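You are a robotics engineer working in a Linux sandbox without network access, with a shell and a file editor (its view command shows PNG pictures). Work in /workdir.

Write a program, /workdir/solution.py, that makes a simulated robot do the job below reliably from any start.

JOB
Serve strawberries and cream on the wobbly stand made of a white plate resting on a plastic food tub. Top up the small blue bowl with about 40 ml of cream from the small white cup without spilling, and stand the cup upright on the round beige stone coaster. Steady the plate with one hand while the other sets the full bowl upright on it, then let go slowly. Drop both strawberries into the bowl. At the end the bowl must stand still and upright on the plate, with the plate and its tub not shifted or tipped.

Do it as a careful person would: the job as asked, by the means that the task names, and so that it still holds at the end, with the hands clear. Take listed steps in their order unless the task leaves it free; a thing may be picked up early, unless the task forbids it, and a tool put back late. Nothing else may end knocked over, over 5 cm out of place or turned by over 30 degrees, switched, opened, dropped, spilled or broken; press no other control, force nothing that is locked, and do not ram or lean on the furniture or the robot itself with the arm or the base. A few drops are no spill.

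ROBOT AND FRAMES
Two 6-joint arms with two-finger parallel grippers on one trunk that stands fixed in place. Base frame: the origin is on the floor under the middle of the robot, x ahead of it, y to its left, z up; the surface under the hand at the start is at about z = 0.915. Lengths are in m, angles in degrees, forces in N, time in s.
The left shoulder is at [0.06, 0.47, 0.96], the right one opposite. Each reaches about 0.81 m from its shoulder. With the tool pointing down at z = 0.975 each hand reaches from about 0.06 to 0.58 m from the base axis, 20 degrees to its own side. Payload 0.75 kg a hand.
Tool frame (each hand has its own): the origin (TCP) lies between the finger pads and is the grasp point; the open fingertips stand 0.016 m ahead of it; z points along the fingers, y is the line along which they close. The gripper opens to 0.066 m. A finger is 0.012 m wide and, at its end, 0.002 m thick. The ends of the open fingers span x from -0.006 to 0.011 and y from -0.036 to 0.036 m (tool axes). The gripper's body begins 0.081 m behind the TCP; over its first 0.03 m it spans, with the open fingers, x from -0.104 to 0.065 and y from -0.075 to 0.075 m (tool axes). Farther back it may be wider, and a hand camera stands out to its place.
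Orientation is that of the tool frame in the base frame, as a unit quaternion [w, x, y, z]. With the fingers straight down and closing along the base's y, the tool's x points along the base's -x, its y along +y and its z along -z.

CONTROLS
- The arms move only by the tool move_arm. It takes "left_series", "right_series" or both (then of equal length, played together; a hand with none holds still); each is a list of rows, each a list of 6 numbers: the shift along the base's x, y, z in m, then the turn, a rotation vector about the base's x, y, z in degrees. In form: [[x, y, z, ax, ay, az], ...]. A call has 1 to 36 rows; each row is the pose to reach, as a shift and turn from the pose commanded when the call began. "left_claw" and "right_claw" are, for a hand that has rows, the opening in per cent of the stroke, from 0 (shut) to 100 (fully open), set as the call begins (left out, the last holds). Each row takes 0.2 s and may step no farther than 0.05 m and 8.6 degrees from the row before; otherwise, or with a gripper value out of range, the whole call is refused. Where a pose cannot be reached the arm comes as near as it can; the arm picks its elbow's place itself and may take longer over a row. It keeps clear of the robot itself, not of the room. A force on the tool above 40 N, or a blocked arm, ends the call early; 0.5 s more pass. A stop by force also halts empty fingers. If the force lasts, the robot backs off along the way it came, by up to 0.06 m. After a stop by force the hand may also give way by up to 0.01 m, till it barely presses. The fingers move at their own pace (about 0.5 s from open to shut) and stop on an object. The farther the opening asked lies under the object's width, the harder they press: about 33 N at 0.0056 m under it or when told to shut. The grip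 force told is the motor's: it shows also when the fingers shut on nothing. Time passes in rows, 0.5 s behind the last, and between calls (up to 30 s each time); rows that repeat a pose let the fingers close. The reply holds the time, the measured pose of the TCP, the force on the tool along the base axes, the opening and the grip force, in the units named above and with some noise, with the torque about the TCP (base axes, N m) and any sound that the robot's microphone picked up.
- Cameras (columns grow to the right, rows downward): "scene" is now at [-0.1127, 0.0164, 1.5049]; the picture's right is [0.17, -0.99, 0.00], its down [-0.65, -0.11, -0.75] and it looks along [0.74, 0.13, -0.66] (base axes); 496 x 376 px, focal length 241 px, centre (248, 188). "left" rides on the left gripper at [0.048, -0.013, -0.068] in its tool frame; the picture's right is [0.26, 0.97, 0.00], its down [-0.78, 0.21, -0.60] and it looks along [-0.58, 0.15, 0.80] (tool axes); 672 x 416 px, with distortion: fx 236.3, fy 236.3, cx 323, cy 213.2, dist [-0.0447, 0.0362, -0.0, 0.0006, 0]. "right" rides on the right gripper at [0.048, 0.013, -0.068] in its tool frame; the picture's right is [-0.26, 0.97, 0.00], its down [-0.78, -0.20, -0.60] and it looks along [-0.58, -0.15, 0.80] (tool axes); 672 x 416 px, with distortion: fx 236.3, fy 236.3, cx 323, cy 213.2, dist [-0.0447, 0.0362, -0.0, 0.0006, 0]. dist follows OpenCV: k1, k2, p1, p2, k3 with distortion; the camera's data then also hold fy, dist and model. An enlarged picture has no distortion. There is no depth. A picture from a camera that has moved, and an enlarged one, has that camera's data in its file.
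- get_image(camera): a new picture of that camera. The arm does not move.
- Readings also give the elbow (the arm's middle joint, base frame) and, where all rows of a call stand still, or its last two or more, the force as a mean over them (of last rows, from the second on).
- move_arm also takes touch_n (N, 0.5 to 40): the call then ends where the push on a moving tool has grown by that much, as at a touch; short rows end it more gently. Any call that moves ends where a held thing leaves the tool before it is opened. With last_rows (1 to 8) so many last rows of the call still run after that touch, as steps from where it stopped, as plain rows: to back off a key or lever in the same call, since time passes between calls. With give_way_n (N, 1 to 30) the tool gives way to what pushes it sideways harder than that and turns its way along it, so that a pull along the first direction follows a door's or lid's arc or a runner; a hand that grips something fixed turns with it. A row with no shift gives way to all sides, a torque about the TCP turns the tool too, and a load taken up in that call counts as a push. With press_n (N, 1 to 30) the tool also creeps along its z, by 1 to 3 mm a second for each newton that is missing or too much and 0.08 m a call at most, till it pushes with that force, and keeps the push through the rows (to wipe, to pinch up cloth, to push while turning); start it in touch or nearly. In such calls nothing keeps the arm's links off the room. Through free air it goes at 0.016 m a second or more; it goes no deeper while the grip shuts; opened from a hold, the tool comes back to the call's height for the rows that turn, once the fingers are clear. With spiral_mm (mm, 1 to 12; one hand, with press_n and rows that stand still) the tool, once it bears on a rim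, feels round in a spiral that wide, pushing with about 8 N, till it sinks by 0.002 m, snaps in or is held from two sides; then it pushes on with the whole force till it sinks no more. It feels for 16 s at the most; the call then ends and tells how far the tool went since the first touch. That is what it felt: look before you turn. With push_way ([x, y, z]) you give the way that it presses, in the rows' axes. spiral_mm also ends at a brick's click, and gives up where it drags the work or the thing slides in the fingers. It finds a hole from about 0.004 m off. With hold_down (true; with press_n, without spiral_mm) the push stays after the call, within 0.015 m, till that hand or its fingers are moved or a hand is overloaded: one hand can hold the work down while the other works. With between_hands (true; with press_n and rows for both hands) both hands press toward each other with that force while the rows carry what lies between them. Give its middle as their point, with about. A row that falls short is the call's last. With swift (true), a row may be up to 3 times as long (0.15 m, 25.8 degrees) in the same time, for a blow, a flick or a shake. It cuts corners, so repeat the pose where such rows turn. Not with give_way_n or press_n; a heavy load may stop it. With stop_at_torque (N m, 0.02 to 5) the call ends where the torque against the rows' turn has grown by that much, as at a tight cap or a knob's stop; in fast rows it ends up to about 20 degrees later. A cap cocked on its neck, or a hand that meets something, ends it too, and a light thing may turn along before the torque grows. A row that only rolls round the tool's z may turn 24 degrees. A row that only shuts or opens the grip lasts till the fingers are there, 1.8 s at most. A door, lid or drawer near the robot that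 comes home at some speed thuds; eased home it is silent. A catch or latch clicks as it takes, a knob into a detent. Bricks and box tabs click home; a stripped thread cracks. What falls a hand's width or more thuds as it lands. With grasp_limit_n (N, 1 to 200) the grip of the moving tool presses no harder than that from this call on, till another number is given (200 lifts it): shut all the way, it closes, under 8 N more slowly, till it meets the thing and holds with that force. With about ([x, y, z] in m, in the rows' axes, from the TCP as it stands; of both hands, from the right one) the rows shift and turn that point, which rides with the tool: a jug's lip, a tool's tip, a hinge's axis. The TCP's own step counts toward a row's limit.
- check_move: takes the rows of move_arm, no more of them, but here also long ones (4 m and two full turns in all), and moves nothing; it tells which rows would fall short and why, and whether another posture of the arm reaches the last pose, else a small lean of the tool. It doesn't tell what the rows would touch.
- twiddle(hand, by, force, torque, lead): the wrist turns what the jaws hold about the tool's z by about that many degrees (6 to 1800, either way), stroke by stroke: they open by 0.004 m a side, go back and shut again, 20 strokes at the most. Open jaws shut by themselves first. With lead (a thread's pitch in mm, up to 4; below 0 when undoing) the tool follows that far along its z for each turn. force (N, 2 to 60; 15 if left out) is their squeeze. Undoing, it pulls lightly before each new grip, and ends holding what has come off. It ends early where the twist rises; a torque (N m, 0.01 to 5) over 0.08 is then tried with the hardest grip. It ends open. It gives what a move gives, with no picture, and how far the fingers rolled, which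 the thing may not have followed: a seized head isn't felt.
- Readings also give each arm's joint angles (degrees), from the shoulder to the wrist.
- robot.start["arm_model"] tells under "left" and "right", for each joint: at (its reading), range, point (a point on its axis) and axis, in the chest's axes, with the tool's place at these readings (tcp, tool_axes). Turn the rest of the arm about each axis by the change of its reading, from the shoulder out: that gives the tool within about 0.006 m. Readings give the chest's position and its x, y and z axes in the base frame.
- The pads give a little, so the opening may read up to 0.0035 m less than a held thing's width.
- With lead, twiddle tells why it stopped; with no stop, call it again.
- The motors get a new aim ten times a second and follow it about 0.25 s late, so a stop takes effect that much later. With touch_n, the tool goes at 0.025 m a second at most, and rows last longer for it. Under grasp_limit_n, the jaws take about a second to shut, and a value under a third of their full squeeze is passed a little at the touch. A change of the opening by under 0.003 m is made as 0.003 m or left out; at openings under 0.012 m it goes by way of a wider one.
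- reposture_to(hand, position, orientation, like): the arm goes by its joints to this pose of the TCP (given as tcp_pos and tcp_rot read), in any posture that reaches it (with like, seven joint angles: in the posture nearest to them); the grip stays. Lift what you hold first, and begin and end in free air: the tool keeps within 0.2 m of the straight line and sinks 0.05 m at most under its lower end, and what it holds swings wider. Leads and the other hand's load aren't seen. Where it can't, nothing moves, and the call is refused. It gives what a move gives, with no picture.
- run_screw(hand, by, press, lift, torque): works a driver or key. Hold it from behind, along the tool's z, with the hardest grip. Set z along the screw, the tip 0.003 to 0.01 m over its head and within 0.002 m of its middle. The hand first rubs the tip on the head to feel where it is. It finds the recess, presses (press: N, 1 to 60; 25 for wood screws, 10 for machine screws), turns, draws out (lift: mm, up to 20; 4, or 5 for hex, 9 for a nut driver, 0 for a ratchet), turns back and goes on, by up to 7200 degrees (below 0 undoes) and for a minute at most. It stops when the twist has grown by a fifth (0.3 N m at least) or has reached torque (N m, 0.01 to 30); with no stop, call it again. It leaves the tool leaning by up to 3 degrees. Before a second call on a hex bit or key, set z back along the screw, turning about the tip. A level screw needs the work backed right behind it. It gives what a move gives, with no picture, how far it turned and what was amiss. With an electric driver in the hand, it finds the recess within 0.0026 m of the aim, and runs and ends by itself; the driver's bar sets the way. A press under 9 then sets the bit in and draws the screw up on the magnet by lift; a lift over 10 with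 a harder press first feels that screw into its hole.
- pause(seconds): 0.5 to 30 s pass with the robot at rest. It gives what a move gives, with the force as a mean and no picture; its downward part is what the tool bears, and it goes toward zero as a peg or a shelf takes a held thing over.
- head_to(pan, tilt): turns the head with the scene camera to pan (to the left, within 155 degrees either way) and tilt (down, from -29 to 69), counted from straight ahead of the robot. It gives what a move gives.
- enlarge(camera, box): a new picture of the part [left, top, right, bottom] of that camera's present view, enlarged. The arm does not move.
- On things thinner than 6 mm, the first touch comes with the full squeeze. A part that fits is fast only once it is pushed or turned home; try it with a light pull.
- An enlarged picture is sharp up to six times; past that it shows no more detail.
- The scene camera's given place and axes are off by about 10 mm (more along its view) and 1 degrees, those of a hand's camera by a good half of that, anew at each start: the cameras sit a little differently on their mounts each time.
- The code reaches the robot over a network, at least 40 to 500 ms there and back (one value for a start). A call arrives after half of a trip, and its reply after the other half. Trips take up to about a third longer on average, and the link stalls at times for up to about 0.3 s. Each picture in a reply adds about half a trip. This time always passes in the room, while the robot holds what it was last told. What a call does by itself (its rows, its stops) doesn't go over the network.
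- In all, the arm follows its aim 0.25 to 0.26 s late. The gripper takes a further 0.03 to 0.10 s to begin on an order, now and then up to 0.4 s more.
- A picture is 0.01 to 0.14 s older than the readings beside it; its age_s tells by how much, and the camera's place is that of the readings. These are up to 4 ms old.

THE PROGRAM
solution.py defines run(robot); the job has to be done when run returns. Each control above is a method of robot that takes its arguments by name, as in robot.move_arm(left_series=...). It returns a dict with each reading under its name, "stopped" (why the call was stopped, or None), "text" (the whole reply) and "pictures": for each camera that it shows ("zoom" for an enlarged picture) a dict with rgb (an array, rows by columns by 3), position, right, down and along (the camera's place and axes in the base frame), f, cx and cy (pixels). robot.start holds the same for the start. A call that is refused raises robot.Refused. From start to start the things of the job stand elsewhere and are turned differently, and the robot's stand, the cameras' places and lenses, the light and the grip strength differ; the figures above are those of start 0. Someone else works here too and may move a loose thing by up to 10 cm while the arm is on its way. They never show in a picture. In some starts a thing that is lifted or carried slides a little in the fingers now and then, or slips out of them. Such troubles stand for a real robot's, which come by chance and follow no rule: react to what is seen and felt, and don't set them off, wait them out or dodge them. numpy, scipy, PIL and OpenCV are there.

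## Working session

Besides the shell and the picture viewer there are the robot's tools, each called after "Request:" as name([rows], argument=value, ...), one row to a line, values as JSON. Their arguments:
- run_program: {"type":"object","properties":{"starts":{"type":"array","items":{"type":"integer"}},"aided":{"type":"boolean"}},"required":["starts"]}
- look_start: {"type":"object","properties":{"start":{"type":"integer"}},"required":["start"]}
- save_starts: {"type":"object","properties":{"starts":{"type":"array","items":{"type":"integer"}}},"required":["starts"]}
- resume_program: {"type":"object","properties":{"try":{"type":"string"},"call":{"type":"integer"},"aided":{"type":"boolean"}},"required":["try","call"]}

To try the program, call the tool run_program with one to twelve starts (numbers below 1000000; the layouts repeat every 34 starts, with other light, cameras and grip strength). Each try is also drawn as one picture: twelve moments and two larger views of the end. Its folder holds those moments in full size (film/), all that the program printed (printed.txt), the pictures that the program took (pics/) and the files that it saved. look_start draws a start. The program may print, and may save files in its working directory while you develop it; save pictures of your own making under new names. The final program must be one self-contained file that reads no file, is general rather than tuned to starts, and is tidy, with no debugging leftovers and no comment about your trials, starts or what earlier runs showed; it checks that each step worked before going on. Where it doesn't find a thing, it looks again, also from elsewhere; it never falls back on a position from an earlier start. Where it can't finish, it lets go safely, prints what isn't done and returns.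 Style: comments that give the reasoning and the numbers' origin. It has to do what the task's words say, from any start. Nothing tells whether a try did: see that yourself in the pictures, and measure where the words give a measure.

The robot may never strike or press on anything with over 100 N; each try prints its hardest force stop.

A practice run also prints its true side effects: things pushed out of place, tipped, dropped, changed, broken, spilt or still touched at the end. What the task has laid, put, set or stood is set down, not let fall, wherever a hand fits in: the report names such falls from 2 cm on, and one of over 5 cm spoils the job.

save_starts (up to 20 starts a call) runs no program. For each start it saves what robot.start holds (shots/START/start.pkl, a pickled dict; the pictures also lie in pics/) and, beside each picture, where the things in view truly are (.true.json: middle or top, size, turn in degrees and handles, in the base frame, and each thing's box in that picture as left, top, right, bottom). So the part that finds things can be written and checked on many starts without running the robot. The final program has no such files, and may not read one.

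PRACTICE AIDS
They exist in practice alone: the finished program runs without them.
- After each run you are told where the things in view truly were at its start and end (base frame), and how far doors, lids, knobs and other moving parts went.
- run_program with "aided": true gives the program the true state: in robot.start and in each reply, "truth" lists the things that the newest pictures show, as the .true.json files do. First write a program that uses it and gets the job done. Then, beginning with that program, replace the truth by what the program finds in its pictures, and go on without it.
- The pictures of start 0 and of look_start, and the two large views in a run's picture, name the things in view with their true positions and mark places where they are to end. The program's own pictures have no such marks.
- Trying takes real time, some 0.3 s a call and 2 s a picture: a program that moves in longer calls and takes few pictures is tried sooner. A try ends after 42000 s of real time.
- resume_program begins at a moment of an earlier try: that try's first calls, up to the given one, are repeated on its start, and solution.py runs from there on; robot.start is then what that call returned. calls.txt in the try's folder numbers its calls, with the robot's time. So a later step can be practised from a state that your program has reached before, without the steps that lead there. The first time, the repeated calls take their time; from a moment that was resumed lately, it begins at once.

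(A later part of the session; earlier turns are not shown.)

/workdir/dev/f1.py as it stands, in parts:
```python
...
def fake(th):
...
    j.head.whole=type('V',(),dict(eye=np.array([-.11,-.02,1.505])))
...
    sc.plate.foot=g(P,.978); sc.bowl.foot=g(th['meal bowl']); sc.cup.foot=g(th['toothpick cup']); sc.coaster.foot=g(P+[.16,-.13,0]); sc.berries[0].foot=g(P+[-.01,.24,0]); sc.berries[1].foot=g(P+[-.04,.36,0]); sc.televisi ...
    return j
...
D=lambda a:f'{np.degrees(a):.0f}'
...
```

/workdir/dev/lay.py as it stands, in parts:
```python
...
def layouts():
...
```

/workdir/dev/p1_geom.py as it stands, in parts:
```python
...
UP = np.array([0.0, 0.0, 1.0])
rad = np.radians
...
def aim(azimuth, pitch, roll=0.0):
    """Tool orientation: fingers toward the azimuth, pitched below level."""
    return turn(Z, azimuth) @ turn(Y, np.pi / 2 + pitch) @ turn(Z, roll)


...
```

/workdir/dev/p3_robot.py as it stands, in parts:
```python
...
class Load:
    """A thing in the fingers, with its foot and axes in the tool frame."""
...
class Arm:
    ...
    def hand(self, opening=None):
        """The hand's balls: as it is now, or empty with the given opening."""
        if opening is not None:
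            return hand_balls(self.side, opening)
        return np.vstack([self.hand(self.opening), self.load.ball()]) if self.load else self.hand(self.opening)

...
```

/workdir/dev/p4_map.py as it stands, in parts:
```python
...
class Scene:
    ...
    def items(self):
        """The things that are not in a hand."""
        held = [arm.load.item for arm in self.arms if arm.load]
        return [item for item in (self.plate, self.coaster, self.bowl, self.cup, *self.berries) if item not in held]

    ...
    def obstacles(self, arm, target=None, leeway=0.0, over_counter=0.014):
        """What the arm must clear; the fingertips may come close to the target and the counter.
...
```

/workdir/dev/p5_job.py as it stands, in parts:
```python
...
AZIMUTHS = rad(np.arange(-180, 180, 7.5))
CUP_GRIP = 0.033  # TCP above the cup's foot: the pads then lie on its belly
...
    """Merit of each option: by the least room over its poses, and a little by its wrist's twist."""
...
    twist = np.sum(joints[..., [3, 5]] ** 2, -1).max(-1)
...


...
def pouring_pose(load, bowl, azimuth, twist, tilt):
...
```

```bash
            view.cover(arm.load.item.shape.surface(*arm.load_pose()), 0.002)
        fit = Fit(lambda error: arm.mounted(view, error), item.model, arm.error, arm.doubt,
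                  leeway * view.focal / np.linalg.norm(item.top - view.eye), item.shape.rough, tries=8)
        change = fit.mean - arm.error
        # 30 is far beyond what chance gives for the five things that an outline tells.
        if not fit.holds(0.6, 0.2) or change @ fit.prior_info @ change > 30:
            raise Trouble(f"the {arm.side} camera does not show the {item.name} where it was")
        arm.error, arm.doubt = fit.mean, fit.cov + DRIFT / 20
        return fit.view_of(fit.mean)
E
cat > p5_job.py <<'E'


# --------------------------------------------------------------------- job

AZIMUTHS = rad(np.arange(-180, 180, 7.5))
CUP_GRIP = 0.033  # TCP above the cup's foot: the pads then lie on its belly
RIM_OPENING = 0.024  # leaves 10 mm on either side of the bowl's wall
BERRY_OPENING = 0.052
PORTION = 40e-6  # cubic metres of cream
STEEPEST = rad(84)  # the cup is as good as empty at this tilt
# Folded in front of the shoulder and turned outward, an arm leaves the head's view free.
TUCKED = {"left": rad([20, -37, 106, 0, 111, 0]), "right": rad([-20, -37, 106, 0, 111, 0])}
ATTEMPTS = 6


def way_in(tcp, rot, distances):
    """Poses on the straight way along the fingers to a pose, on a new last axis."""
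    return tcp[..., None, :] - np.array(distances)[:, None] * rot[..., None, :, Z], rot[..., None, :, :]


def rate(arm, poses, hand, obstacles):
    """Merit of each option: by the least room over its poses, and a little by its wrist's twist."""
    joints = inverse(arm.shoulder, *poses)
    twist = np.sum(joints[..., [3, 5]] ** 2, -1).max(-1)
    return merit(rooms(arm.shoulder, joints, hand, obstacles).min(-2)) - 0.03 * twist


def around(spot, distance):
    """A spot, and six more at a distance round it; each with a small cost for being off."""
    offsets = np.vstack([np.zeros(3), heading(np.arange(6) * np.pi / 3)])
    return spot + distance * offsets, 0.3 * np.linalg.norm(offsets, axis=1)


def tilt_that_keeps(amount, depth_at_lip):
    """The cup's tilt at which this much cream stands in it, that deep over its lip."""
    tilts = np.linspace(STEEPEST, rad(1), 84)[:, None]
    heights = np.linspace(*CUP_INSIDE[[0, -1], 1], 48)
    radii = inner_radius(CUP_INSIDE, heights)
    # Of each slice of the cup, the cream fills the part beyond a chord.
    chords = np.clip((CUP.rim - ((CUP.height - heights) * np.cos(tilts) + depth_at_lip) / np.sin(tilts)) / radii, -1, 1)
    areas = radii ** 2 * (np.arccos(chords) - chords * np.sqrt(1 - chords ** 2))
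    return np.interp(amount, areas.mean(1) * np.ptp(heights), tilts[:, 0])


def pouring_pose(load, bowl, azimuth, twist, tilt):
    """The cup's lip just past the bowl's middle, its lowest point 7 mm over the rim.

    It pours toward the azimuth, while the fingers point by the twist beside that.
    """
    axes = turn(Z, azimuth) @ turn(Y, tilt)
    hanging = np.max([(CUP.height - z) * np.cos(tilt) + (r - CUP.top_radius) * np.sin(tilt) for r, z in CUP.profile], 0)
    lip = bowl.top + 0.003 * heading(azimuth) + UP * (0.007 + hanging)[..., None]
    return load.tool_pose(lip - apply(axes, [CUP.top_radius, 0, CUP.height]), axes @ turn(Z, twist))


def rim_pinch(bowl, pitch, side, depth):
    """The bowl pinched by its left (side 1) or right wall, the fingertips this deep under the rim."""
    rot = turn(X, -side * BOWL_FLARE) @ aim(0, pitch)
    height = BOWL.height - depth + 0.010  # the tips end 10 mm under the pads' middle
    tcp = np.array([0, side * (inner_radius(BOWL_INSIDE, height) + BOWL_WALL / 2), height]) - rot @ PAD
    return Load(bowl, -tcp @ rot, rot.T)


class Job:
    """The steps of the job. Each goes on from whatever state it finds, so it can be repeated."""

    def __init__(self, robot):
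        self.robot = robot
        self.left, self.right = self.arms = Arm(robot, "left"), Arm(robot, "right")
        self.head = Head(robot, self.arms)
        self.scene = Scene(self.head, self.arms)
        self.random = np.random.default_rng(0)
        self.troubles = 0  # in the present step
        self.first_level = self.level = None  # of the cream in the bowl
        self.to_keep = None  # the cream that is to stay in the cup
        self.poured = False  # since the level was last read
        self.steadying = False

    # Choosing, finding and recovering

    def pick(self, merits):
        """Index of the best option; after a trouble, chance picks among the good ones."""
        if merits.max() < merit(np.array([0.2])):
            raise Trouble("there is no room for the hand")
        merits = merits + self.random.normal(0, 0.05 * self.troubles, merits.shape)
        return np.unravel_index(merits.argmax(), merits.shape)

    def travel(self, arm, tcp, rot):
        """Keep well above the counter on the way, since things on it may be moved meanwhile."""
        arm.travel(tcp, rot, self.scene.obstacles(arm, leeway=0.005 + 0.6 * arm.uncertainty(tcp) ** 2 / 0.04,
                                                  over_counter=0.055))

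    def tuck(self, arm):
        if np.abs(arm.joints - TUCKED[arm.side]).max() > rad(10):
            self.travel(arm, *forward(arm.shoulder, TUCKED[arm.side])[1:])

    def withdraw(self, arm):
        if arm.way_out:
            arm.line(*arm.way_out, CLOSE)
            arm.way_out = None

    def overlook(self, arm, item):
        """Look at an item from afar and, as far as the arm's reach allows, from above."""
        pitches = rad([65, 80, 95])
        rots = aim(AZIMUTHS[:, None], pitches)
        tcps = item.top - 0.22 * rots @ arm.stated.axes[Z]
        choice = self.pick(rate(arm, way_in(tcps, rots, [0]), arm.hand(STROKE), self.scene.obstacles(arm, leeway=0.03))
                           + pitches)
        arm.grip(STROKE)
        self.travel(arm, tcps[choice], rots[choice])
        if not arm.camera:
            arm.calibrate()
        self.scene.review(item.foot)
        return self.scene.sight(arm, item)

    def introduce(self, arm):
        """Before a hand goes near anything, find it on the map by the biggest thing there."""
        if not arm.camera or arm.uncertainty(arm.tcp) > 0.03:
            self.overlook(arm, self.scene.plate)

    def find(self, *items):
        """Make sure of where things are: with the head, or else with the cameras of free hands."""
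        scene = self.scene
        for item in items:
            if not item.sure:
                scene.locate(item)
            for arm in (self.right, self.left):
                if not item.sure and scene.plate.sure and self.is_free(arm):
                    self.overlook(arm, scene.plate)
                    foot = scene.seek(arm, item)
                    self.tuck(arm)
                    if foot is not None:
                        item.foot, item.sure = foot, True
            if not item.sure:
                raise Trouble(f"the {item.name} is nowhere to be seen")

    def is_free(self, arm):
        return not arm.load and not (arm is self.left and self.steadying)

    def stand_aside(self, arm, item, leeway):
        """Hold the load, near where it is now, so that the arm does not hide an item from the head."""
        spots = arm.tcp + np.stack(np.meshgrid(*[np.arange(-3, 4) * 0.05] * 2, [0, 0.06]), -1).reshape(-1, 1, 3)
        swings = rad(np.arange(-75, 76, 15))
        rots = turn(Z, swings) @ arm.rot
        poses = way_in(spots, rots, [0])
        merits = rate(arm, poses, arm.hand(), self.scene.obstacles(arm, leeway=0.01, over_counter=0.055))
        merits += 0.3 * np.maximum(rate(arm, poses, arm.hand(), [self.head.sightline(item, leeway)]), -10)
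        spot, swing = self.pick(merits - 3 * np.linalg.norm(spots - arm.tcp, axis=-1) - 0.3 * np.abs(swings))
        self.travel(arm, spots[spot, 0], rots[swing])

    def take_stock(self):
        """After a trouble: back out the way the hands came, clear the head's view and look anew."""
        for arm in self.arms:
            if arm.load:
                with contextlib.suppress(Trouble):
                    arm.check_load(0.006)
            if self.is_free(arm) and arm.way_out:
                arm.grip(arm.approach_opening)
            if arm.load or self.is_free(arm):
                self.withdraw(arm)
            arm.doubt = arm.doubt + DRIFT
        for arm in self.arms:
            if self.is_free(arm):
                self.tuck(arm)
            elif arm.load:
                self.stand_aside(arm, arm.landmark if arm.landmark in self.scene.standing() else self.scene.plate, 0.06)
        for item in self.scene.items():
            self.scene.locate(item)

    def attempt(self, step):
        for self.troubles in range(ATTEMPTS):
            try:
                if self.troubles:
                    self.take_stock()
                step()
                return True
            except (Trouble, self.robot.Refused) as trouble:
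                print(f"Trouble: {trouble}.")
        return False

    # Taking and setting down

    def approach(self, arm, item, tcp, rot, opening, distances):
        """Come in along the fingers, with a look at the item from each distance."""
        stops = way_in(tcp, rot, distances)[0]
        arm.grip(opening)
        self.travel(arm, stops[0], rot)
        self.scene.review(item.foot)
        self.scene.sight(arm, item)
        arm.way_out, arm.approach_opening = (stops[0], rot), opening
        for stop in stops[1:]:
            arm.reach(stop, rot, CLOSE, 0.003)
            self.scene.sight(arm, item)
        if np.linalg.norm(arm.tcp - stops[-1]) > 0.002:
            arm.reach(stops[-1], rot, CLOSE, 0.0015)
            self.scene.sight(arm, item)
        arm.reach(tcp, rot, CLOSE, 0.0015)

    def rate_places(self, arm, load, spots, opening, bearer):
        """Merit of standing the load on each spot, turned to each azimuth, and drawing back."""
        poses = way_in(*load.tool_pose(spots[:, None], turn(Z, AZIMUTHS)), [0, 0.03, 0.06])
        return rate(arm, poses, arm.hand(opening), self.scene.obstacles(arm, bearer or load.item))

    def set_down(self, arm, bearer, spots, costs, over):
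        """Stand the load on the best of some spots, on a bearer or on the counter; let go and draw back."""
        load, opening = arm.load, arm.approach_opening
        spot, azimuth = self.pick(self.rate_places(arm, load, spots, opening, bearer) - costs[:, None])
        spot, axes = spots[spot], turn(Z, AZIMUTHS[azimuth])
        self.travel(arm, *load.tool_pose(spot + UP * over, axes))
        arm.way_out = arm.tcp, arm.rot
        if bearer:
            self.scene.review(spot)
        for height in (0.022, 0.008):
            arm.check_load()
            if bearer:
                self.scene.sight(arm, bearer)
            arm.reach(*load.tool_pose(spot + UP * height, axes), CLOSE)
        self.touch_down(arm, *load.tool_pose(spot, axes))
        load.item.foot = np.append(arm.load_pose()[0][:2], spot[Z])
        arm.way_out = arm.tcp - 0.07 * arm.rot[:, Z], arm.rot
        arm.let_go(opening)
        if load.item.shape is CUP:
            # The open fingers clear its belly by only 3 mm a side, so they leave it by sight.
            self.scene.sight(arm, load.item)
        arm.line(arm.tcp - 0.025 * arm.rot[:, Z], arm.rot, CREEP, learn=False)
        self.withdraw(arm)

    @staticmethod
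    def touch_down(arm, tcp, rot):
        """Lower by small steps till the hand stops following: friction hides the force of a touch."""
        for height in np.arange(0.004, -0.016, -0.002):
            arm.line(tcp + UP * height, rot, CREEP, learn=False)
            if arm.tcp[Z] - tcp[Z] - height > 0.0035:
                return
        raise Trouble(f"the {arm.load.item.name} finds no support")

    # The cup

    def rate_pours(self, load, steepest):
        """Merit of pouring toward each azimuth with each twist, and the twists."""
        twists = rad([0, -15, 15, -30, 30])
        poses = pouring_pose(load, self.scene.bowl, AZIMUTHS[:, None, None], twists[:, None],
                             np.linspace(0, steepest, 5))
        merits = rate(self.right, poses, self.right.hand(2 * CUP.radius), self.scene.obstacles(self.right))
        return merits - 2 * twists ** 2, twists

    def choose_cup_grasp(self):
        """The cup keeps its pitch in the hand, so that must suit taking, pouring and setting down."""
        arm, scene, takes, sequels = self.right, self.scene, [], []
        spots, costs = around(scene.coaster.seat, 0.011)
        pitches = rad([36, 39, 42, 46, 50, 55, 62])
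        for pitch in pitches:
            load = Load(scene.cup, -UP * CUP_GRIP @ aim(0, pitch), aim(0, pitch).T)
            takes.append(rate(arm, way_in(*load.tool_pose(scene.cup.foot, turn(Z, AZIMUTHS)), [0, 0.04, 0.09]),
                              arm.hand(STROKE), scene.obstacles(arm, scene.cup)))
            sequels.append(self.rate_pours(load, STEEPEST)[0].max()
                           + np.max(self.rate_places(arm, load, spots, STROKE, scene.coaster) - costs[:, None]))
        pitch = np.argmax(np.max(takes, 1) + sequels)
        return AZIMUTHS[self.pick(takes[pitch])], pitches[pitch]

    def take_cup(self):
        arm, cup = self.right, self.scene.cup
        if arm.load:
            return
        self.find(cup)
        self.introduce(arm)
        azimuth, pitch = self.choose_cup_grasp()
        self.approach(arm, cup, cup.foot + UP * CUP_GRIP, aim(azimuth, pitch), STROKE, [0.09, 0.055, 0.03])
        arm.grip(0, limit=30, seconds=1.6)
        if not 0.050 < arm.opening < 0.063:
            raise Trouble("the fingers did not close on the cup")
        foot = cup.foot
        arm.hold(cup, azimuth)
        arm.check_load()
        arm.reach(*arm.load.tool_pose(foot + UP * 0.05, turn(Z, azimuth)), CLOSE, 0.005)
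        arm.check_load()

    def read_level(self, item, inside):
        """The cream's level in a vessel, from the head or else from a free hand above it."""
        level = self.scene.cream_in(item, inside)
        arm = self.left if self.right.load else self.right
        if level is None:
            self.introduce(arm)
            level = cream_level(self.overlook(arm, item), item.foot, inside)
            self.tuck(arm)
        if level is None:
            raise Trouble(f"the cream's level in the {item.name} does not show")
        return level

    def pour(self, amount):
        """Pour in one brisk motion: a slow trickle would run back down the cup's wall."""
        arm, scene = self.right, self.scene
        # The cream stops as deep over the lip as it has no time to drain.
        steepest = tilt_that_keeps(self.to_keep, 0.002)
        ready = max(tilt_that_keeps(self.to_keep + amount, 0) - rad(14), 0.0)
        merits, twists = self.rate_pours(arm.load, steepest)
        azimuth, twist = self.pick(merits)

        def pose(tilt):
            return pouring_pose(arm.load, scene.bowl, AZIMUTHS[azimuth], twists[twist], np.asarray(tilt))

        def tip(start, end):
            arm.follow(lambda t: inverse(arm.shoulder, *pose(start + (end - start) * t)), CARRY)

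        tcp, rot = pose(0.0)
        self.travel(arm, tcp + UP * 0.025, rot)
        arm.way_out = tcp + UP * 0.025, rot
        scene.review(scene.bowl.foot)
        arm.check_load()
        scene.sight(arm, scene.bowl)
        arm.reach(*pose(0.0), CLOSE, 0.003)
        tip(0.0, ready)
        arm.check_load()
        scene.sight(arm, scene.bowl)
        arm.reach(*pose(ready), CLOSE)
        fractions = np.concatenate([eased(17), np.ones(5), 1 - eased(12)])
        arm.send(inverse(arm.shoulder, *pose(ready + (steepest - ready) * fractions)))
        self.poured = True
        tip(ready, 0.0)
        self.withdraw(arm)

    def missing(self):
        return PORTION - volume(BOWL_INSIDE, self.first_level, self.level)

    def top_up_bowl(self):
        scene = self.scene
        self.find(scene.plate, scene.coaster, scene.bowl)
        if self.to_keep is None:
            self.find(scene.cup)
            self.first_level = self.level = self.read_level(scene.bowl, BOWL_INSIDE)
            self.to_keep = volume(CUP_INSIDE, CUP_INSIDE[0, 1], self.read_level(scene.cup, CUP_INSIDE)) - PORTION
        # Within 6 ml is "about" right, and so little could not be poured cleanly.
        while self.missing() > 6e-6:
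            if not self.poured:
                if self.to_keep < -PORTION / 2:
                    raise Trouble("the cup has run out of cream")
                self.take_cup()
                self.pour(self.missing())
            if self.right.load:
                self.stand_aside(self.right, scene.bowl, 0.01)
            self.level = self.read_level(scene.bowl, BOWL_INSIDE)
            self.to_keep -= self.missing()
            self.poured = False
        print(f"Poured {(PORTION - self.missing()) * 1e6:.0f} ml of cream.")

    def stand_cup(self):
        arm, cup, coaster = self.right, self.scene.cup, self.scene.coaster
        within = COASTER.radius - CUP.profile[0, 0] - 0.005
        if not coaster.bears(cup.foot, within):
            self.take_cup()
            self.find(coaster)
            self.set_down(arm, coaster, *around(coaster.seat, 0.011), 0.06)
        self.tuck(arm)
        self.find(cup)
        if not coaster.bears(cup.foot, within):
            raise Trouble("the cup does not stand on the coaster")

    # The plate and the bowl

    def choose_plate_pinch(self):
        """The fingers lie flat on the flange, the camera above it; they may come in slantwise."""
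        arm, plate = self.left, self.scene.plate
        slants = rad([0, -15, 15, -30, 30])
        rots = turn(Z, AZIMUTHS[:, None]) @ turn(Y, FLANGE_SLOPE) @ turn(Z, slants) @ aim(0, 0, -np.pi / 2)
        tcps = plate.foot + UP * 0.0168 - 0.086 * heading(AZIMUTHS[:, None]) - rots @ PAD
        choice = self.pick(rate(arm, way_in(tcps, rots, [0, 0.025, 0.05]), arm.hand(0.04),
                                self.scene.obstacles(arm, plate)) - slants ** 2)
        return tcps[choice], rots[choice]

    def steady_plate(self):
        arm, scene = self.left, self.scene
        self.introduce(arm)
        tcp, rot = self.choose_plate_pinch()
        arm.grip(0.04)
        # From the level of the rim its outline is a thin line, so the first looks are from above.
        above = tcp - 0.07 * rot[:, Z] + UP * 0.08
        self.travel(arm, above, rot)
        scene.review(tcp)
        scene.sight(arm, scene.plate)
        arm.way_out, arm.approach_opening = (above, rot), 0.04
        for distance, height in ((0.05, 0.035), (0.045, 0), (0.028, 0)):
            arm.reach(tcp - distance * rot[:, Z] + UP * height, rot, CLOSE)
            scene.sight(arm, scene.plate)
        arm.way_out = tcp - 0.045 * rot[:, Z], rot
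        arm.grip(0.022)
        for speed in (CLOSE, CREEP):
            arm.reach(tcp, rot, speed, 0.001)
            scene.sight(arm, scene.plate)
        arm.reach(tcp, rot, CREEP, 0.0008)
        # A light squeeze lets the plate lie as it does, rather than as the pads do.
        arm.grip(0, limit=6, seconds=2.4)
        scene.sight(arm, scene.plate)
        self.steadying = True

    def release_plate(self):
        arm = self.left
        if self.steadying:
            self.steadying = False
            arm.let_go(0.022)
            arm.line(*arm.way_out, CREEP)
            arm.way_out = arm.tcp + UP * 0.07, arm.rot
            self.withdraw(arm)

    def clear_of_plate(self):
        """Where the bowl can rise past the plate's rim."""
        bowl, plate = self.scene.bowl, self.scene.plate
        missing = (PLATE.radius + BOWL.radius + 0.025 - apart(bowl.foot, plate.foot)) * (bowl.foot[Z] < plate.foot[Z])
        return bowl.foot + max(missing, 0) * heading(bearing(bowl.foot - plate.foot))

    def choose_bowl_grasp(self):
        arm, scene, options = self.right, self.scene, []
        depth = np.clip(BOWL.height - self.level - 0.004, 0.014, 0.021)  # the tips stay out of the cream
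        hand, obstacles = arm.hand(RIM_OPENING), scene.obstacles(arm, scene.bowl)
        raised = self.clear_of_plate() + UP * np.array([0.01, 0.11])[:, None]
        for side in (-1, 1):
            for pitch in rad([50, 60, 70, 80, 90]):
                load = rim_pinch(scene.bowl, pitch, side, depth)
                take = rate(arm, way_in(*load.tool_pose(scene.bowl.foot, turn(Z, AZIMUTHS)), [0, 0.04, 0.08]),
                            hand, obstacles)
                take += rate(arm, load.tool_pose(raised, turn(Z, AZIMUTHS[:, None])), hand, obstacles) / 2
                put = self.rate_places(arm, load, scene.plate.seat[None], RIM_OPENING, scene.plate)
                options.append((take.max() + put.max(), take, load))
        _, take, load = max(options, key=lambda option: option[0])
        return AZIMUTHS[self.pick(take)], load

    def take_bowl(self):
        arm, bowl = self.right, self.scene.bowl
        if arm.load:
            return
        self.find(bowl)
        azimuth, load = self.choose_bowl_grasp()
        axes, clear = turn(Z, azimuth), self.clear_of_plate()
        self.approach(arm, bowl, *load.tool_pose(bowl.foot, axes), RIM_OPENING, [0.08, 0.05, 0.025])
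        arm.grip(0, seconds=1.2)
        foot = bowl.foot
        arm.hold(bowl, azimuth)
        arm.check_load(0.007)
        arm.reach(*arm.load.tool_pose(foot + UP * 0.008, axes), CREEP, 0.003)
        arm.check_load()
        arm.reach(*arm.load.tool_pose(clear + UP * 0.010, axes), CLOSE, 0.004)
        arm.way_out = arm.load.tool_pose(np.append(clear[:2], self.scene.plate.seat[Z] + 0.045), axes)
        self.withdraw(arm)
        arm.check_load()

    def serve_bowl(self):
        scene = self.scene
        plate, bowl = scene.plate, scene.bowl
        within = 0.015  # then it stands in the plate's well, and over the tub
        if not plate.bears(bowl.foot, within):
            self.find(plate)
            if not self.steadying:
                self.steady_plate()
            self.take_bowl()
            self.set_down(self.right, plate, plate.seat[None], np.zeros(1), 0.045)
        self.tuck(self.right)
        self.release_plate()
        self.find(bowl)
        if not plate.bears(bowl.foot, within):
            raise Trouble("the bowl does not stand in the middle of the plate")

    # The strawberries

    def choose_berry_grasp(self, berry):
        arm = self.left
        pitches = rad([50, 60, 70, 80, 90])
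        rots = aim(AZIMUTHS[:, None], pitches)
        tcps = berry.foot + UP * 0.014 - rots @ PAD  # where it is widest
        choice = self.pick(rate(arm, way_in(tcps, rots, [0, 0.045, 0.09]), arm.hand(BERRY_OPENING),
                                self.scene.obstacles(arm, berry)) - 0.5 * (pitches - rad(70)) ** 2)
        return tcps[choice], rots[choice]

    def take_berry(self, berry):
        arm = self.left
        self.find(berry)
        self.introduce(arm)
        self.approach(arm, berry, *self.choose_berry_grasp(berry), BERRY_OPENING, [0.09, 0.045])
        arm.grip(0, limit=3, seconds=2.4)  # soft food keeps a dent from 7 N on
        if not 0.018 < arm.opening < 0.042:
            raise Trouble("the fingers did not close on the strawberry")
        arm.hold(berry, 0.0)
        self.withdraw(arm)
        arm.check_load()

    def choose_drop(self):
        """A pose with the pads in the bowl's mouth: as low and as central as the arm's reach allows."""
        arm, bowl = self.left, self.scene.bowl
        spots, costs = around(bowl.top, 0.012)
        pitches, lifts = rad([8, 16, 25, 35, 50, 65]), np.array([0, 0.01, 0.02])
        rots = aim(AZIMUTHS[:, None], pitches)
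        # Flatter fingers must stay higher to clear the near rim.
        heights = lifts[:, None, None] + np.maximum(0.024 - 0.028 * np.tan(pitches), 0.002)
        tcps = spots[:, None, None, None] + UP * heights[..., None] - rots @ PAD
        merits = rate(arm, way_in(tcps, rots, [0]), arm.hand(0.045), self.scene.obstacles(arm, bowl))
        choice = self.pick(merits - costs[:, None, None, None] - 30 * heights)
        return tcps[choice], rots[choice[2:]]

    def drop_berry(self):
        arm, scene = self.left, self.scene
        self.find(scene.bowl)
        tcp, rot = self.choose_drop()
        self.travel(arm, tcp + UP * 0.055, rot)
        arm.way_out = tcp + UP * 0.055, rot
        for height in (0.025, 0):
            scene.sight(arm, scene.bowl)
            arm.reach(tcp + UP * height, rot, CLOSE, 0.003)
        arm.check_load()
        berry, arm.load = arm.load.item, None
        arm.grip(0.045, limit=3)
        self.withdraw(arm)
        # One that has bounced out would lie on the plate or beside it.
        berry.shape = FALLEN_BERRY
        berry.foot = scene.seek(self.head, berry, scene.bowl.foot, 0.2)
        if berry.foot is not None:
            raise Trouble("the strawberry has missed the bowl")
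        scene.berries.remove(berry)

    def add_berries(self):
        while self.scene.berries:
            if not self.left.load:
                self.take_berry(self.scene.berries[0])
            self.drop_berry()
        self.tuck(self.left)

    # Beginning and ending

    def survey(self):
        """Draw each hand straight back to its shoulder, which needs no map; turn it aside, and look."""
        for arm in self.arms:
            arm.sync()
            start, goal = arm.joints, TUCKED[arm.side]
            folded = np.array([start[0], *goal[1:5], start[5]])
            arm.follow(lambda t: start + (folded - start) * t[:, None], FREE)
            arm.follow(lambda t: folded + (goal - folded) * t[:, None], FREE)
        for item in self.scene.items():
            self.scene.locate(item)
        self.scene.find_television()
        self.find(*self.scene.items())

    def inspect(self):
        """With the hands clear, see that all still holds; redo what does not."""
        scene = self.scene
        was = scene.plate.foot
        scene.plate.sure = scene.bowl.sure = scene.cup.sure = False
        self.find(scene.plate, scene.bowl, scene.cup)
        if apart(scene.plate.foot, was) > MOVED:
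            print(f"The plate has shifted by {apart(scene.plate.foot, was) * 1000:.0f} mm.")
        self.stand_cup()
        self.serve_bowl()
        self.tuck(self.left)

    def give_up(self):
        """Stand whatever is held on a free part of the counter, and take the hands away."""
        self.release_plate()
        for arm in self.arms:
            if arm.load:
                self.withdraw(arm)
                # On a line with the plate, or behind it, there is counter for sure.
                spots = self.scene.plate.foot * [1, 1, 0] + [(x, y, COUNTER) for x in (0, 0.06, 0.12)
                                                            for y in np.arange(-0.24, 0.37, 0.04)]
                free = np.min([room(spots[:, None], arm.load.ball()[3:])[:, 0]
                               for room in self.scene.obstacles(arm)[1:]], 0) > 1.5
                self.set_down(arm, None, spots, 10.0 * ~free + apart(spots, arm.tcp), 0.06)
            self.tuck(arm)


def run(robot):
    job = Job(robot)
    steps = [(job.survey, "finding the things"),
             (job.top_up_bowl, "topping up the bowl"),
             (job.stand_cup, "standing the cup on the coaster"),
             (job.serve_bowl, "setting the bowl on the plate"),
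             (job.add_berries, "dropping the strawberries in"),
             (job.inspect, "checking the result")]
    for k, (step, _) in enumerate(steps):
        if not job.attempt(step):
            job.attempt(job.give_up)
            print("Not done:", ", ".join(name for _, name in steps[k:]) + ".")
            return
    print("The strawberries and cream are served.")
E
python3 - <<'E'
import re
s=open('p1_geom.py').read()
s=s.replace("import copy\n","import contextlib\nimport copy\n")
open('p1_geom.py','w').write(s)
s=open('p3_robot.py').read()
s=s.replace("""        self.way_out = None  # where the hand came from, while it is close to things
""","""        self.way_out = None  # where the hand came from, while it is close to things
        self.approach_opening = STROKE  # how wide its fingers were then
""")
open('p3_robot.py','w').write(s)
E
cat > wrap.py <<'E'


# ======================= DEV ONLY =======================
import sys, time, pickle, traceback
np.set_printoptions(precision=1, suppress=True, linewidth=220)
_S = dict(n=0, t=0.0, truth={}, calls=0, t0=time.time())
_LOG = open('log.txt', 'w')
def log(*a):
    print(f"[{_S['t']:6.1f} c{_S['calls']}]", *a, file=_LOG, flush=True)
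def _overlay(fit, label):
    v = fit.view_of(fit.mean); im = np.ascontiguousarray(v.rgb.copy()); m = v.covered > 0
    im[m] = (im[m] * 0.7).astype(np.uint8) + np.uint8([0, 0, 60])
    c, p, px0, n = trace(fit.view_of(fit.prior), fit.model)
    for u in px0[::3]:
        if np.all(np.abs(u) < 5000): cv2.circle(im, tuple(int(round(x)) for x in u), 1, (255, 255, 0), -1)
    c, p, px, n = trace(v, fit.model)
    if len(p) and hasattr(fit, 'fine'):
        d, f = nearest_edges(v, c, px, n, fit.fine, fit.per_mm); good = (f > 0) & (np.abs(d) < .7 * fit.fine)
        for u, g in zip(px, good):
            if np.all(np.abs(u) < 5000): cv2.circle(im, tuple(int(round(x)) for x in u), 1, (0, 255, 0) if g else (255, 0, 255), -1)
    cv2.putText(im, f'{label} {fit.support:.2f} {fit.seen:.2f}', (5, im.shape[0] - 8), 0, .6, (255, 255, 0), 2)
    return im
_fit_init = Fit.__init__
def _fit(self, *a, **k):
    _fit_init(self, *a, **k)
    f = sys._getframe(1)
    while f.f_code.co_name in ('fit_standing', 'fit', 'measure', 'new'): f = f.f_back
    it = f.f_locals.get('item'); label = f.f_code.co_name + ('_' + it.name[:5] if it is not None else '')
    _S['n'] += 1
    cv2.imwrite(f"f{_S['n']:03d}_{label}.jpg", _overlay(self, label)[..., ::-1], [1, 88])
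    x = self.mean - self.prior
    log(f"  f{_S['n']:03d} {label} sup {self.support:.2f} seen {self.seen:.2f} score {self.score:.2f}/{self.score_unmoved:.2f} chi {x @ self.prior_info @ x:.0f} d", x[:3] * 1000, np.degrees(x[3:]) if len(x) > 3 else '')
Fit.__init__ = _fit
def _wrap(cls, name, after=None, before=None):
    old = getattr(cls, name)
    def new(self, *a, **k):
        if before: before(self, a)
        try:
            r = old(self, *a, **k)
        except Trouble as e:
            if not hasattr(e, 'told'): log('TROUBLE in', name, e); e.told = True
            raise
        if after: after(self, a, r)
        return r
    setattr(cls, name, new)
def _ang(r): return np.degrees([bearing(r[:, Z]), -np.arcsin(np.clip(r[Z, Z], -1, 1))]).round()
def _keep(job, name):
    arms = [{k: v for k, v in vars(a).items() if k not in ('robot', 'stated', 'camera', 'load', 'landmark')} for a in job.arms]
    sc = job.scene; items = [sc.plate, sc.coaster, sc.bowl, sc.cup, *sc.berries]
    for d, a in zip(arms, job.arms):
        d['cams'] = [c and (c.eye, c.axes) for c in (a.stated, a.camera)]
        d['ld'] = a.load and (items.index(a.load.item), a.load.foot, a.load.rot, a.load.width)
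    st = dict(arms=arms, feet=[(i.foot, i.sure) for i in items], tv=sc.television, head=job.head.error, job={k: getattr(job, k) for k in ('first_level', 'level', 'to_keep', 'poured', 'steadying')})
    pickle.dump(st, open(f"state_c{_S['calls']}_{name}.pkl", 'wb'))
def _step(s, a, n):
    log('==', n, *[getattr(x, 'name', getattr(x, 'side', '')) for x in a], f"(real {time.time() - _S['t0']:.0f})")
    if n in ('pour', 'stand_cup', 'serve_bowl', 'take_bowl', 'add_berries', 'inspect', 'top_up_bowl'): _keep(s, n)
for _n in [n for n, f in vars(Job).items() if callable(f) and not isinstance(f, staticmethod) and not n.startswith(('_', 'choose', 'rate', 'clear', 'is_', 'missing', 'pick', 'travel', 'withdraw', 'find', 'attempt'))]:
    _wrap(Job, _n, before=lambda s, a, n=_n: _step(s, a, n))
_wrap(Job, 'pick', after=lambda s, a, r: log(f'    pick merit {a[0][r]:.2f}'))
_wrap(Job, 'read_level', after=lambda s, a, r: log(f'    LEVEL {a[0].name} {r * 1000:.2f}'))
_wrap(Arm, 'line', after=lambda s, a, r: log(f'    line {s.side[0]} to', a[0] * 1000, _ang(a[1]), 'miss', (s.tcp - a[0]) * 1000, np.degrees(spin_between(a[1], s.rot))))
_wrap(Arm, 'travel', after=lambda s, a, r: log(f'    travel {s.side[0]} to', a[0] * 1000, _ang(a[1]), 'q', np.degrees(s.joints).round(), 'miss', (s.tcp - a[0]) * 1000, 'learnt', np.degrees(s.learnt[:, 1:3]).round(1).tolist()))
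_wrap(Arm, 'grip', after=lambda s, a, r: log(f'    grip {s.side[0]} {a[0]:.4f} ->', s.opening, _S['last'][s.side + '_grasp_force'], 'tcp', s.tcp * 1000))
_wrap(Scene, 'sight', after=lambda s, a, r: log(f'    {a[0].side[0]} error', a[0].error[:3] * 1000, np.degrees(a[0].error[3:]), 'tcp', a[0].tcp * 1000, _ang(a[0].rot)))
_wrap(Arm, 'check_load', after=lambda s, a, r: log('    load', s.opening, s.load.foot * 1000, 'foot', s.load_pose()[0] * 1000, 'axis', np.degrees(s.load_pose()[1][:2, Z])))
def _near(foot, key):
    c = [np.array(v) for k, v in _S['truth'].items() if key in k[0]]
    return (foot - min(c, key=lambda p: apart(p, foot)))[:2] * 1000 if c and foot is not None else ''
_wrap(Scene, 'locate', after=lambda s, a, r: log('    located', a[0].name, a[0].sure, None if a[0].foot is None else a[0].foot * 1000, 'vs truth', _near(a[0].foot, a[0].name)))
_wrap(Scene, 'find_television', after=lambda s, a, r: log('    tv', None if s.television is None else (s.television - s.plate.foot)[:2] * 1000, 'head', s.head.error[:3] * 1000, np.degrees(s.head.error[3:])))
class _Robot:
    def __init__(self, robot):
        self._r = robot; self.start = robot.start; self.Refused = robot.Refused; self._note(robot.start)
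    def _note(self, r):
        _S['t'] = r.get('time', _S['t'])
        if 'left_grasp_force' in r: _S['last'] = r
        seen = {}
        for t in r.get('truth') or []:
            k = (t['name'], seen.get(t['name'], 0)); seen[t['name']] = k[1] + 1
            old = _S['truth'].get(k); _S['truth'][k] = t['centre']
            twin = 'strawberry' in k[0] and any('strawberry' in q[0] and q != k and np.abs(np.subtract(v, t['centre'])).max() < .0006 for q, v in _S.get('old', {}).items())
            if old is not None and not twin and (np.abs(np.subtract(old, t['centre'])).max() > 0.0006 or _S.get(k) != t.get('tilt')): log('      truth', k[0], np.array(t['centre']) * 1000, 'tilt', t.get('tilt'))
            _S[k] = t.get('tilt')
            if 'strawberry' in k[0]: _S.setdefault('old', {})[k] = t['centre']
        if r.get('stopped'): log('STOPPED', r['stopped'])
        for line in r.get('text', '').split('\n'):
            if 'sound' in line.lower() or 'thud' in line.lower(): log('SOUND', line)
    def __getattr__(self, name):
        def call(*a, **k):
            try:
                r = getattr(self._r, name)(*a, **k)
            except self.Refused as e:
                _S['calls'] += 1; log('REFUSED', name, e); raise
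            _S['calls'] += 1; self._note(r); return r
        return call
_run = run
def run(robot):
    try:
        _run(_Robot(robot))
    except Exception:
        log(traceback.format_exc()); print(traceback.format_exc()[-600:])
    log('real time', round(time.time() - _S['t0']), 'cpu', round(time.process_time()))
E
cat > f1.py <<'E'
import time,sys
exec(''.join(open(f).read() for f in('p1_geom.py','p2_vision.py','p3_robot.py','p4_map.py','p5_job.py')))
from lay import layouts
import pickle
np.set_printoptions(precision=1,suppress=True,linewidth=200)
ST=pickle.load(open('../shots/0/start.pkl','rb'))
def fake(th):
    j=Job(type('R',(),dict(start=ST)))
    for a in j.arms: a.read=TUCKED[a.side]; a.opening=STROKE
    j.head.whole=type('V',(),dict(eye=np.array([-.11,-.02,1.505])))
    sc=j.scene; P=th['side plate']; g=lambda p,z=COUNTER:np.array([p[0],p[1],z])
    sc.plate.foot=g(P,.978); sc.bowl.foot=g(th['meal bowl']); sc.cup.foot=g(th['toothpick cup']); sc.coaster.foot=g(P+[.16,-.13,0]); sc.berries[0].foot=g(P+[-.01,.24,0]); sc.berries[1].foot=g(P+[-.04,.36,0]); sc.television=g(P+[0,-.309,0])
    return j
NAMES='counter plate coaster bowl cup b b tub tv button tvback tvfoot tvfoot2 arm joints'.split()
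def worst(arm,poses,hand,obs,names=NAMES):
    r=rooms(arm.shoulder,inverse(arm.shoulder,*poses),hand,obs).min(-2); return f'{names[r.argmin()]}:{r.min():.1f}'
D=lambda a:f'{np.degrees(a):.0f}'
def azp(rot): return D(bearing(rot[:,Z]))+'/'+D(-np.arcsin(rot[Z,Z]))
if __name__=='__main__':
  for h in (0,.001,.002,.003): print(h,[D(tilt_that_keeps(v*1e-6,h)) for v in (53,30,18.5,13,8,3)])
  for s,th in layouts().items():
    j=fake(th); R,L=j.right,j.left; sc=j.scene; t=time.time(); az,p=j.choose_cup_grasp(); h=R.hand(STROKE); lv=aim(0,p).T; ld=Load(sc.cup,lv@(-UP*CUP_GRIP),lv)
    m,tw=j.rate_pours(ld,rad(77)); a,k=j.pick(m); ap,tw=AZIMUTHS[a],tw[k]; spots,costs=around(sc.coaster.top,.011); k,a=j.pick(j.rate_places(R,ld,spots,STROKE,sc.coaster)-costs[:,None])
    o=f'{s:2d} cup {D(az)}/{D(p)} '+worst(R,way_in(sc.cup.foot+UP*CUP_GRIP,aim(az,p),[0,.04,.09]),h,sc.obstacles(R,sc.cup))
    o+=f' pour {D(ap)},{D(tw)} '+worst(R,pouring_pose(ld,sc.bowl,ap,tw,rad([0,25,45,65,77])),h,sc.obstacles(R))
    o+=f' put {D(AZIMUTHS[a])},{k} '+worst(R,way_in(spots[k]+UP*CUP_GRIP,aim(AZIMUTHS[a],p),[0,.03,.06]),h,sc.obstacles(R,sc.coaster))
    sc.cup.foot=spots[k]; j.level=.036
    tcp,rot=j.choose_plate_pinch(); o+=f' | plate {azp(rot)} '+worst(L,way_in(tcp,rot,[0,.025,.05]),L.hand(.04),sc.obstacles(L,sc.plate)); L.read=inverse(L.shoulder,tcp,rot)
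    az,ld=j.choose_bowl_grasp(); tcp,rot=ld.tool_pose(sc.bowl.foot,turn(Z,az)); h=R.hand(RIM_OPENING)
    o+=f' | bowl {D(az)} {azp(rot)} s{np.sign(ld.foot[1]):.0f} '+worst(R,way_in(tcp,rot,[0,.04,.08]),h,sc.obstacles(R,sc.bowl))
    spot=sc.plate.seat; a=AZIMUTHS[j.rate_places(R,ld,spot[None],RIM_OPENING,sc.plate).argmax()]; o+=f' put {D(a)} '+worst(R,way_in(*ld.tool_pose(spot,turn(Z,a)),[0,.03,.06]),h,sc.obstacles(R,sc.plate))
    sc.bowl.foot=spot
    if s in (0,2,4,6,8,10):
      for b in sc.berries:
        tcp,rot=j.choose_berry_grasp(b); o+=f' | b {azp(rot)} '+worst(L,way_in(tcp,rot,[0,.045,.09]),L.hand(.052),sc.obstacles(L,b))
      tcp,rot=j.choose_drop(); o+=f' drop {azp(rot)} {(tcp+rot@PAD-sc.bowl.top)*1000} {np.degrees(inverse(L.shoulder,tcp,rot)).round()} '+worst(L,way_in(tcp,rot,[0]),L.hand(.045),sc.obstacles(L,sc.bowl))
    print(o,f'{time.time()-t:.1f}s')
E
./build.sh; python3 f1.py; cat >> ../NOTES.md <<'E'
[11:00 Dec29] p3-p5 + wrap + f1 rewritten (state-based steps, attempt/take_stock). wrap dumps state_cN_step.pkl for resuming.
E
```

```text
1871 ../solution.py
0 ['37', '53', '63', '68', '74', '82']
0.001 ['39', '55', '65', '70', '76', '84']
0.002 ['41', '57', '67', '72', '78', '84']
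0.003 ['43', '59', '69', '74', '81', '84']
 0 cup -22/36 bowl:0.7 pour 0,-15 tv:0.4 put 15,6 plate:1.4 | plate -120/11 counter:1.7 | bowl 7 -12/69 s-1 tv:1.5 put 68 joints:2.1 | b -30/70 b:1.9 | b -15/70 b:1.9 drop -52/65 [0. 0. 2.] [-53.  29.  53.   0.  73.  -0.] bowl:2.5 1.9s
 2 cup -60/39 tv:1.0 pour 7,0 tv:1.3 put 7,1 plate:0.7 | plate -120/11 counter:1.7 | bowl 45 32/59 s-1 bowl:1.5 put 60 arm:2.3 | b -38/70 b:1.9 | b -23/70 b:1.9 drop -53/50 [0. 0. 2.] [-56.  27.  62.   3.  51.  -5.] bowl:1.9 1.8s
 3 cup -53/42 cup:1.2 pour -7,0 tv:0.8 put -7,6 plate:0.9 | plate -120/11 counter:1.7 | bowl 53 40/59 s-1 bowl:1.5 put 60 arm:2.3 1.2s
 4 cup -60/42 tvfoot:1.1 pour 45,-30 bowl:0.8 put 22,0 plate:1.5 | plate -97/11 joints:1.5 | bowl 30 10/69 s-1 bowl:2.0 put 45 joints:1.5 | b -38/70 b:1.9 | b -23/70 b:1.9 drop -53/35 [0.  0.  4.4] [-51.  45.  38.  -2.  42.   2.] bowl:1.3 1.8sTraceback (most recent call last):
  File "/workdir/dev/f1.py", line 23, in <module>
    m,tw=j.rate_pours(ld,rad(77)); a,k=j.pick(m); ap,tw=AZIMUTHS[a],tw[k]; spots,costs=around(sc.coaster.top,.011); k,a=j.pick(j.rate_places(R,ld,spots,STROKE,sc.coaster)-costs[:,None])
                                       ~~~~~~^^^
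  File "<string>", line 1273, in pick
Trouble: there is no room for the hand
```

```bash
cd /workdir/dev; cat > f3.py <<'E'
from f1 import *
for s,th in layouts().items():
    j=fake(th); R=j.right; sc=j.scene; o=f'{s:2d} P{th["side plate"][:2]*100} B{(sc.bowl.foot-sc.plate.foot)[:2]*100}'
    for p in (39,50):
        lv=aim(0,rad(p)).T; ld=Load(sc.cup,lv@(-UP*CUP_GRIP),lv); o+=f' | p{p}'
        for tws in ([0],[-15,15,-30,30],[-45,45,-60,60],[-75,75,-90,90]):
            tw=rad(tws); poses=pouring_pose(ld,sc.bowl,AZIMUTHS[:,None,None],tw[:,None],np.linspace(0,rad(77),5))
            m=rate(R,poses,R.hand(.06),sc.obstacles(R)); a,k=np.unravel_index(m.argmax(),m.shape)
            o+=f' {D(AZIMUTHS[a])},{tws[k]} '+worst(R,(poses[0][a,k],poses[1][a,k]),R.hand(.06),sc.obstacles(R))
    print(o)
E
python3 f3.py
```

```text
 0 P[41.  1.] B[  3.  -23.6] | p39 7,0 tv:-0.5 0,-15 joints:0.3 38,-45 tv:0.1 53,-75 bowl:-0.2 | p50 0,0 tv:-0.7 60,-15 tv:-0.9 53,-60 tv:-0.2 60,-75 bowl:-0.2
 2 P[41. -4.] B[  1.9 -18.5] | p39 7,0 tv:1.3 -22,-15 tv:1.1 45,-45 bowl:0.4 75,-75 bowl:-0.2 | p50 -7,0 tv:0.4 -22,-15 tv:0.4 60,-45 bowl:0.5 82,-75 bowl:-0.2
 3 P[41.  1.] B[  1.4 -16.6] | p39 -7,0 tv:0.9 60,-30 tv:0.7 60,-45 bowl:0.4 90,-75 bowl:-0.2 | p50 -15,0 tv:0.1 75,-30 tv:0.4 75,-45 bowl:0.5 98,-75 bowl:-0.2
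 4 P[51. -9.] B[ -1.1 -20.2] | p39 -15,0 tv:0.8 38,-30 bowl:0.9 45,-45 bowl:0.4 60,-75 bowl:-0.2 | p50 -30,0 tv:-0.2 -120,30 tv:0.8 53,-45 bowl:0.5 68,-75 bowl:-0.2
 5 P[51. -9.] B[  3.7 -19. ] | p39 -45,0 tv:0.2 53,-30 tv:0.0 45,-45 bowl:0.4 75,-75 bowl:-0.2 | p50 -53,0 tv:-0.7 75,-30 tv:-0.4 60,-45 tv:0.2 82,-75 bowl:-0.2
 6 P[ 51. -19.] B[ -5.9 -14.5] | p39 30,0 joints:1.5 22,-15 bowl:1.4 75,-45 bowl:0.4 75,-75 bowl:-0.2 | p50 -30,0 joints:1.8 -15,15 bowl:1.5 68,-45 bowl:0.5 112,-75 bowl:-0.2
 7 P[51. -9.] B[ -6.8 -22. ] | p39 38,0 tv:0.9 22,-15 bowl:1.4 53,-45 bowl:0.4 82,-75 bowl:-0.2 | p50 53,0 tv:0.8 53,-15 tv:1.2 53,-45 bowl:0.5 75,-75 bowl:-0.2
 8 P[41. -9.] B[  2.5 -17.5] | p39 15,0 tv:1.5 30,-15 tv:1.3 53,-45 bowl:0.4 82,-75 bowl:-0.2 | p50 -15,0 tv:0.8 -30,-15 tv:0.8 53,-45 bowl:0.5 98,-75 bowl:-0.2
 9 P[51. -9.] B[ -9.  -20.6] | p39 15,0 joints:1.5 30,-15 bowl:1.4 82,-45 bowl:0.4 82,-75 bowl:-0.2 | p50 60,0 joints:1.2 53,-15 joints:1.4 60,-45 bowl:0.5 75,-75 bowl:-0.2
10 P[46. -4.] B[ -8.2 -13.3] | p39 30,0 joints:1.4 15,15 bowl:1.4 98,-45 bowl:0.4 98,-75 bowl:-0.2 | p50 -7,0 joints:1.6 7,15 joints:1.4 98,-45 bowl:0.5 105,-75 bowl:-0.2
11 P[51. -9.] B[ -6.8 -16.6] | p39 7,0 joints:1.5 0,15 bowl:1.4 60,-45 bowl:0.4 82,-75 bowl:-0.2 | p50 -22,0 tv:1.5 68,-15 plate:1.4 60,-45 bowl:0.5 105,-75 bowl:-0.2
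12 P[41.  1.] B[ -0.9 -13.4] | p39 0,0 plate:0.9 15,15 bowl:1.4 98,-45 bowl:0.4 105,-75 bowl:-0.2 | p50 -15,0 plate:0.5 82,-30 bowl:1.0 98,-45 bowl:0.5 112,-75 bowl:-0.2
13 P[51. -9.] B[ -9.1 -23.1] | p39 38,0 tv:1.1 22,-15 bowl:1.4 75,-45 bowl:0.4 82,-75 bowl:-0.2 | p50 60,0 tv:1.1 53,-15 bowl:1.5 53,-45 bowl:0.5 75,-75 bowl:-0.2
14 P[41. -4.] B[  0.5 -23.8] | p39 0,0 tv:-0.3 15,-30 button:0.7 22,-45 bowl:0.4 38,-75 bowl:-0.2 | p50 7,0 tv:-0.3 -128,30 tv:0.0 38,-45 button:0.3 53,-75 bowl:-0.2
15 P[41.  1.] B[ -9.9 -21.2] | p39 38,0 joints:1.6 53,-15 bowl:1.4 98,-45 bowl:0.4 105,-75 bowl:-0.2 | p50 15,0 tv:1.4 68,-15 bowl:1.5 82,-45 bowl:0.5 98,-75 bowl:-0.2
16 P[41.  1.] B[-10.8 -13. ] | p39 68,0 joints:1.5 30,15 bowl:1.4 112,-45 bowl:0.4 112,-75 bowl:-0.2 | p50 7,0 joints:1.6 90,-15 joints:1.5 90,-45 bowl:0.5 105,-75 bowl:-0.2
17 P[51. -9.] B[  0.4 -16.2] | p39 -30,0 joints:1.3 -7,15 tv:1.1 60,-45 bowl:0.4 90,-75 bowl:-0.2 | p50 -38,0 tv:0.7 68,-30 tv:0.7 75,-45 bowl:0.5 -120,75 bowl:-0.2
18 P[41. -9.] B[ -0.8 -20.5] | p39 0,0 tv:0.9 15,-15 bowl:1.4 38,-45 bowl:0.4 60,-75 bowl:-0.2 | p50 0,0 tv:0.9 -15,-15 joints:0.9 45,-45 bowl:0.5 68,-75 bowl:-0.2
19 P[41.  1.] B[ -4.1 -14.4] | p39 7,0 joints:1.7 15,15 bowl:1.4 75,-45 bowl:0.4 105,-75 bowl:-0.2 | p50 -7,0 joints:1.5 7,15 tv:1.4 82,-45 bowl:0.5 120,-75 bowl:-0.2
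22 P[51. -9.] B[ -6.8 -15.7] | p39 7,0 joints:1.4 60,-15 bowl:1.4 60,-45 bowl:0.4 90,-75 bowl:-0.2 | p50 -22,0 joints:1.6 -7,15 joints:1.5 60,-45 bowl:0.5 105,-75 bowl:-0.2
23 P[41. -9.] B[  2.2 -22.5] | p39 0,0 tv:0.2 -15,-15 tv:0.9 22,-45 bowl:0.4 38,-75 bowl:-0.2 | p50 0,0 tv:0.2 -15,-15 tv:0.4 38,-45 tv:0.4 45,-75 bowl:-0.2
25 P[41. -9.] B[-11.3  -9. ] | p39 60,0 joints:1.5 45,15 joints:1.4 82,-45 bowl:0.4 105,-75 bowl:-0.2 | p50 82,0 joints:1.5 30,15 plate:1.4 82,-45 bowl:0.5 98,-75 bowl:-0.2
26 P[46. -4.] B[ -3.4 -20.3] | p39 15,0 tv:1.1 30,-15 joints:1.2 60,-45 bowl:0.4 68,-75 bowl:-0.2 | p50 0,0 joints:0.5 -112,30 bowl:1.0 60,-45 bowl:0.5 68,-75 bowl:-0.2
28 P[51. -9.] B[ -8.8 -21.2] | p39 38,0 tv:1.6 53,-15 bowl:1.4 53,-45 bowl:0.4 82,-75 bowl:-0.2 | p50 60,0 joints:1.3 53,-15 joints:1.5 60,-45 bowl:0.5 75,-75 bowl:-0.2
29 P[41.  1.] B[  0.4 -15.9] | p39 0,0 joints:1.3 15,15 tv:0.8 68,-45 bowl:0.4 90,-75 bowl:-0.2 | p50 -15,0 tv:0.4 82,-30 tv:0.6 75,-45 bowl:0.5 105,-75 bowl:-0.2
30 P[41.  1.] B[  1.6 -23.2] | p39 7,0 tv:-0.2 0,-15 tv:0.5 38,-45 button:0.3 53,-75 bowl:-0.2 | p50 7,0 tv:-0.3 -15,-15 tv:-0.5 53,-60 tv:0.1 60,-75 bowl:-0.2
31 P[41.  1.] B[ -6.4 -21.6] | p39 30,0 tv:1.0 45,-15 bowl:1.4 75,-45 bowl:0.4 90,-75 bowl:-0.2 | p50 15,0 tv:0.9 68,-30 bowl:1.0 75,-45 bowl:0.5 90,-75 bowl:-0.2
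32 P[41.  1.] B[ -2.9 -13.5] | p39 0,0 plate:1.5 15,15 bowl:1.4 75,-45 bowl:0.4 105,-75 bowl:-0.2 | p50 -7,0 joints:1.1 0,15 tv:1.2 90,-45 bowl:0.5 128,-75 bowl:-0.2
33 P[41. -4.] B[  0.3 -14. ] | p39 7,0 joints:1.4 7,15 bowl:1.4 98,-45 bowl:0.4 98,-75 bowl:-0.2 | p50 -7,0 joints:0.9 0,15 tv:1.1 98,-45 bowl:0.5 112,-75 bowl:-0.2
34 P[41.  1.] B[  3.  -23.6] | p39 7,0 tv:-0.5 0,-15 joints:0.3 38,-45 tv:0.1 53,-75 bowl:-0.2 | p50 0,0 tv:-0.7 60,-15 tv:-0.9 53,-60 tv:-0.2 60,-75 bowl:-0.2
35 P[41.  1.] B[-10.5 -15.2] | p39 68,0 joints:1.8 53,15 bowl:1.4 82,-45 bowl:0.4 112,-75 bowl:-0.2 | p50 7,0 joints:1.7 22,15 joints:1.5 82,-45 bowl:0.5 105,-75 bowl:-0.2
```

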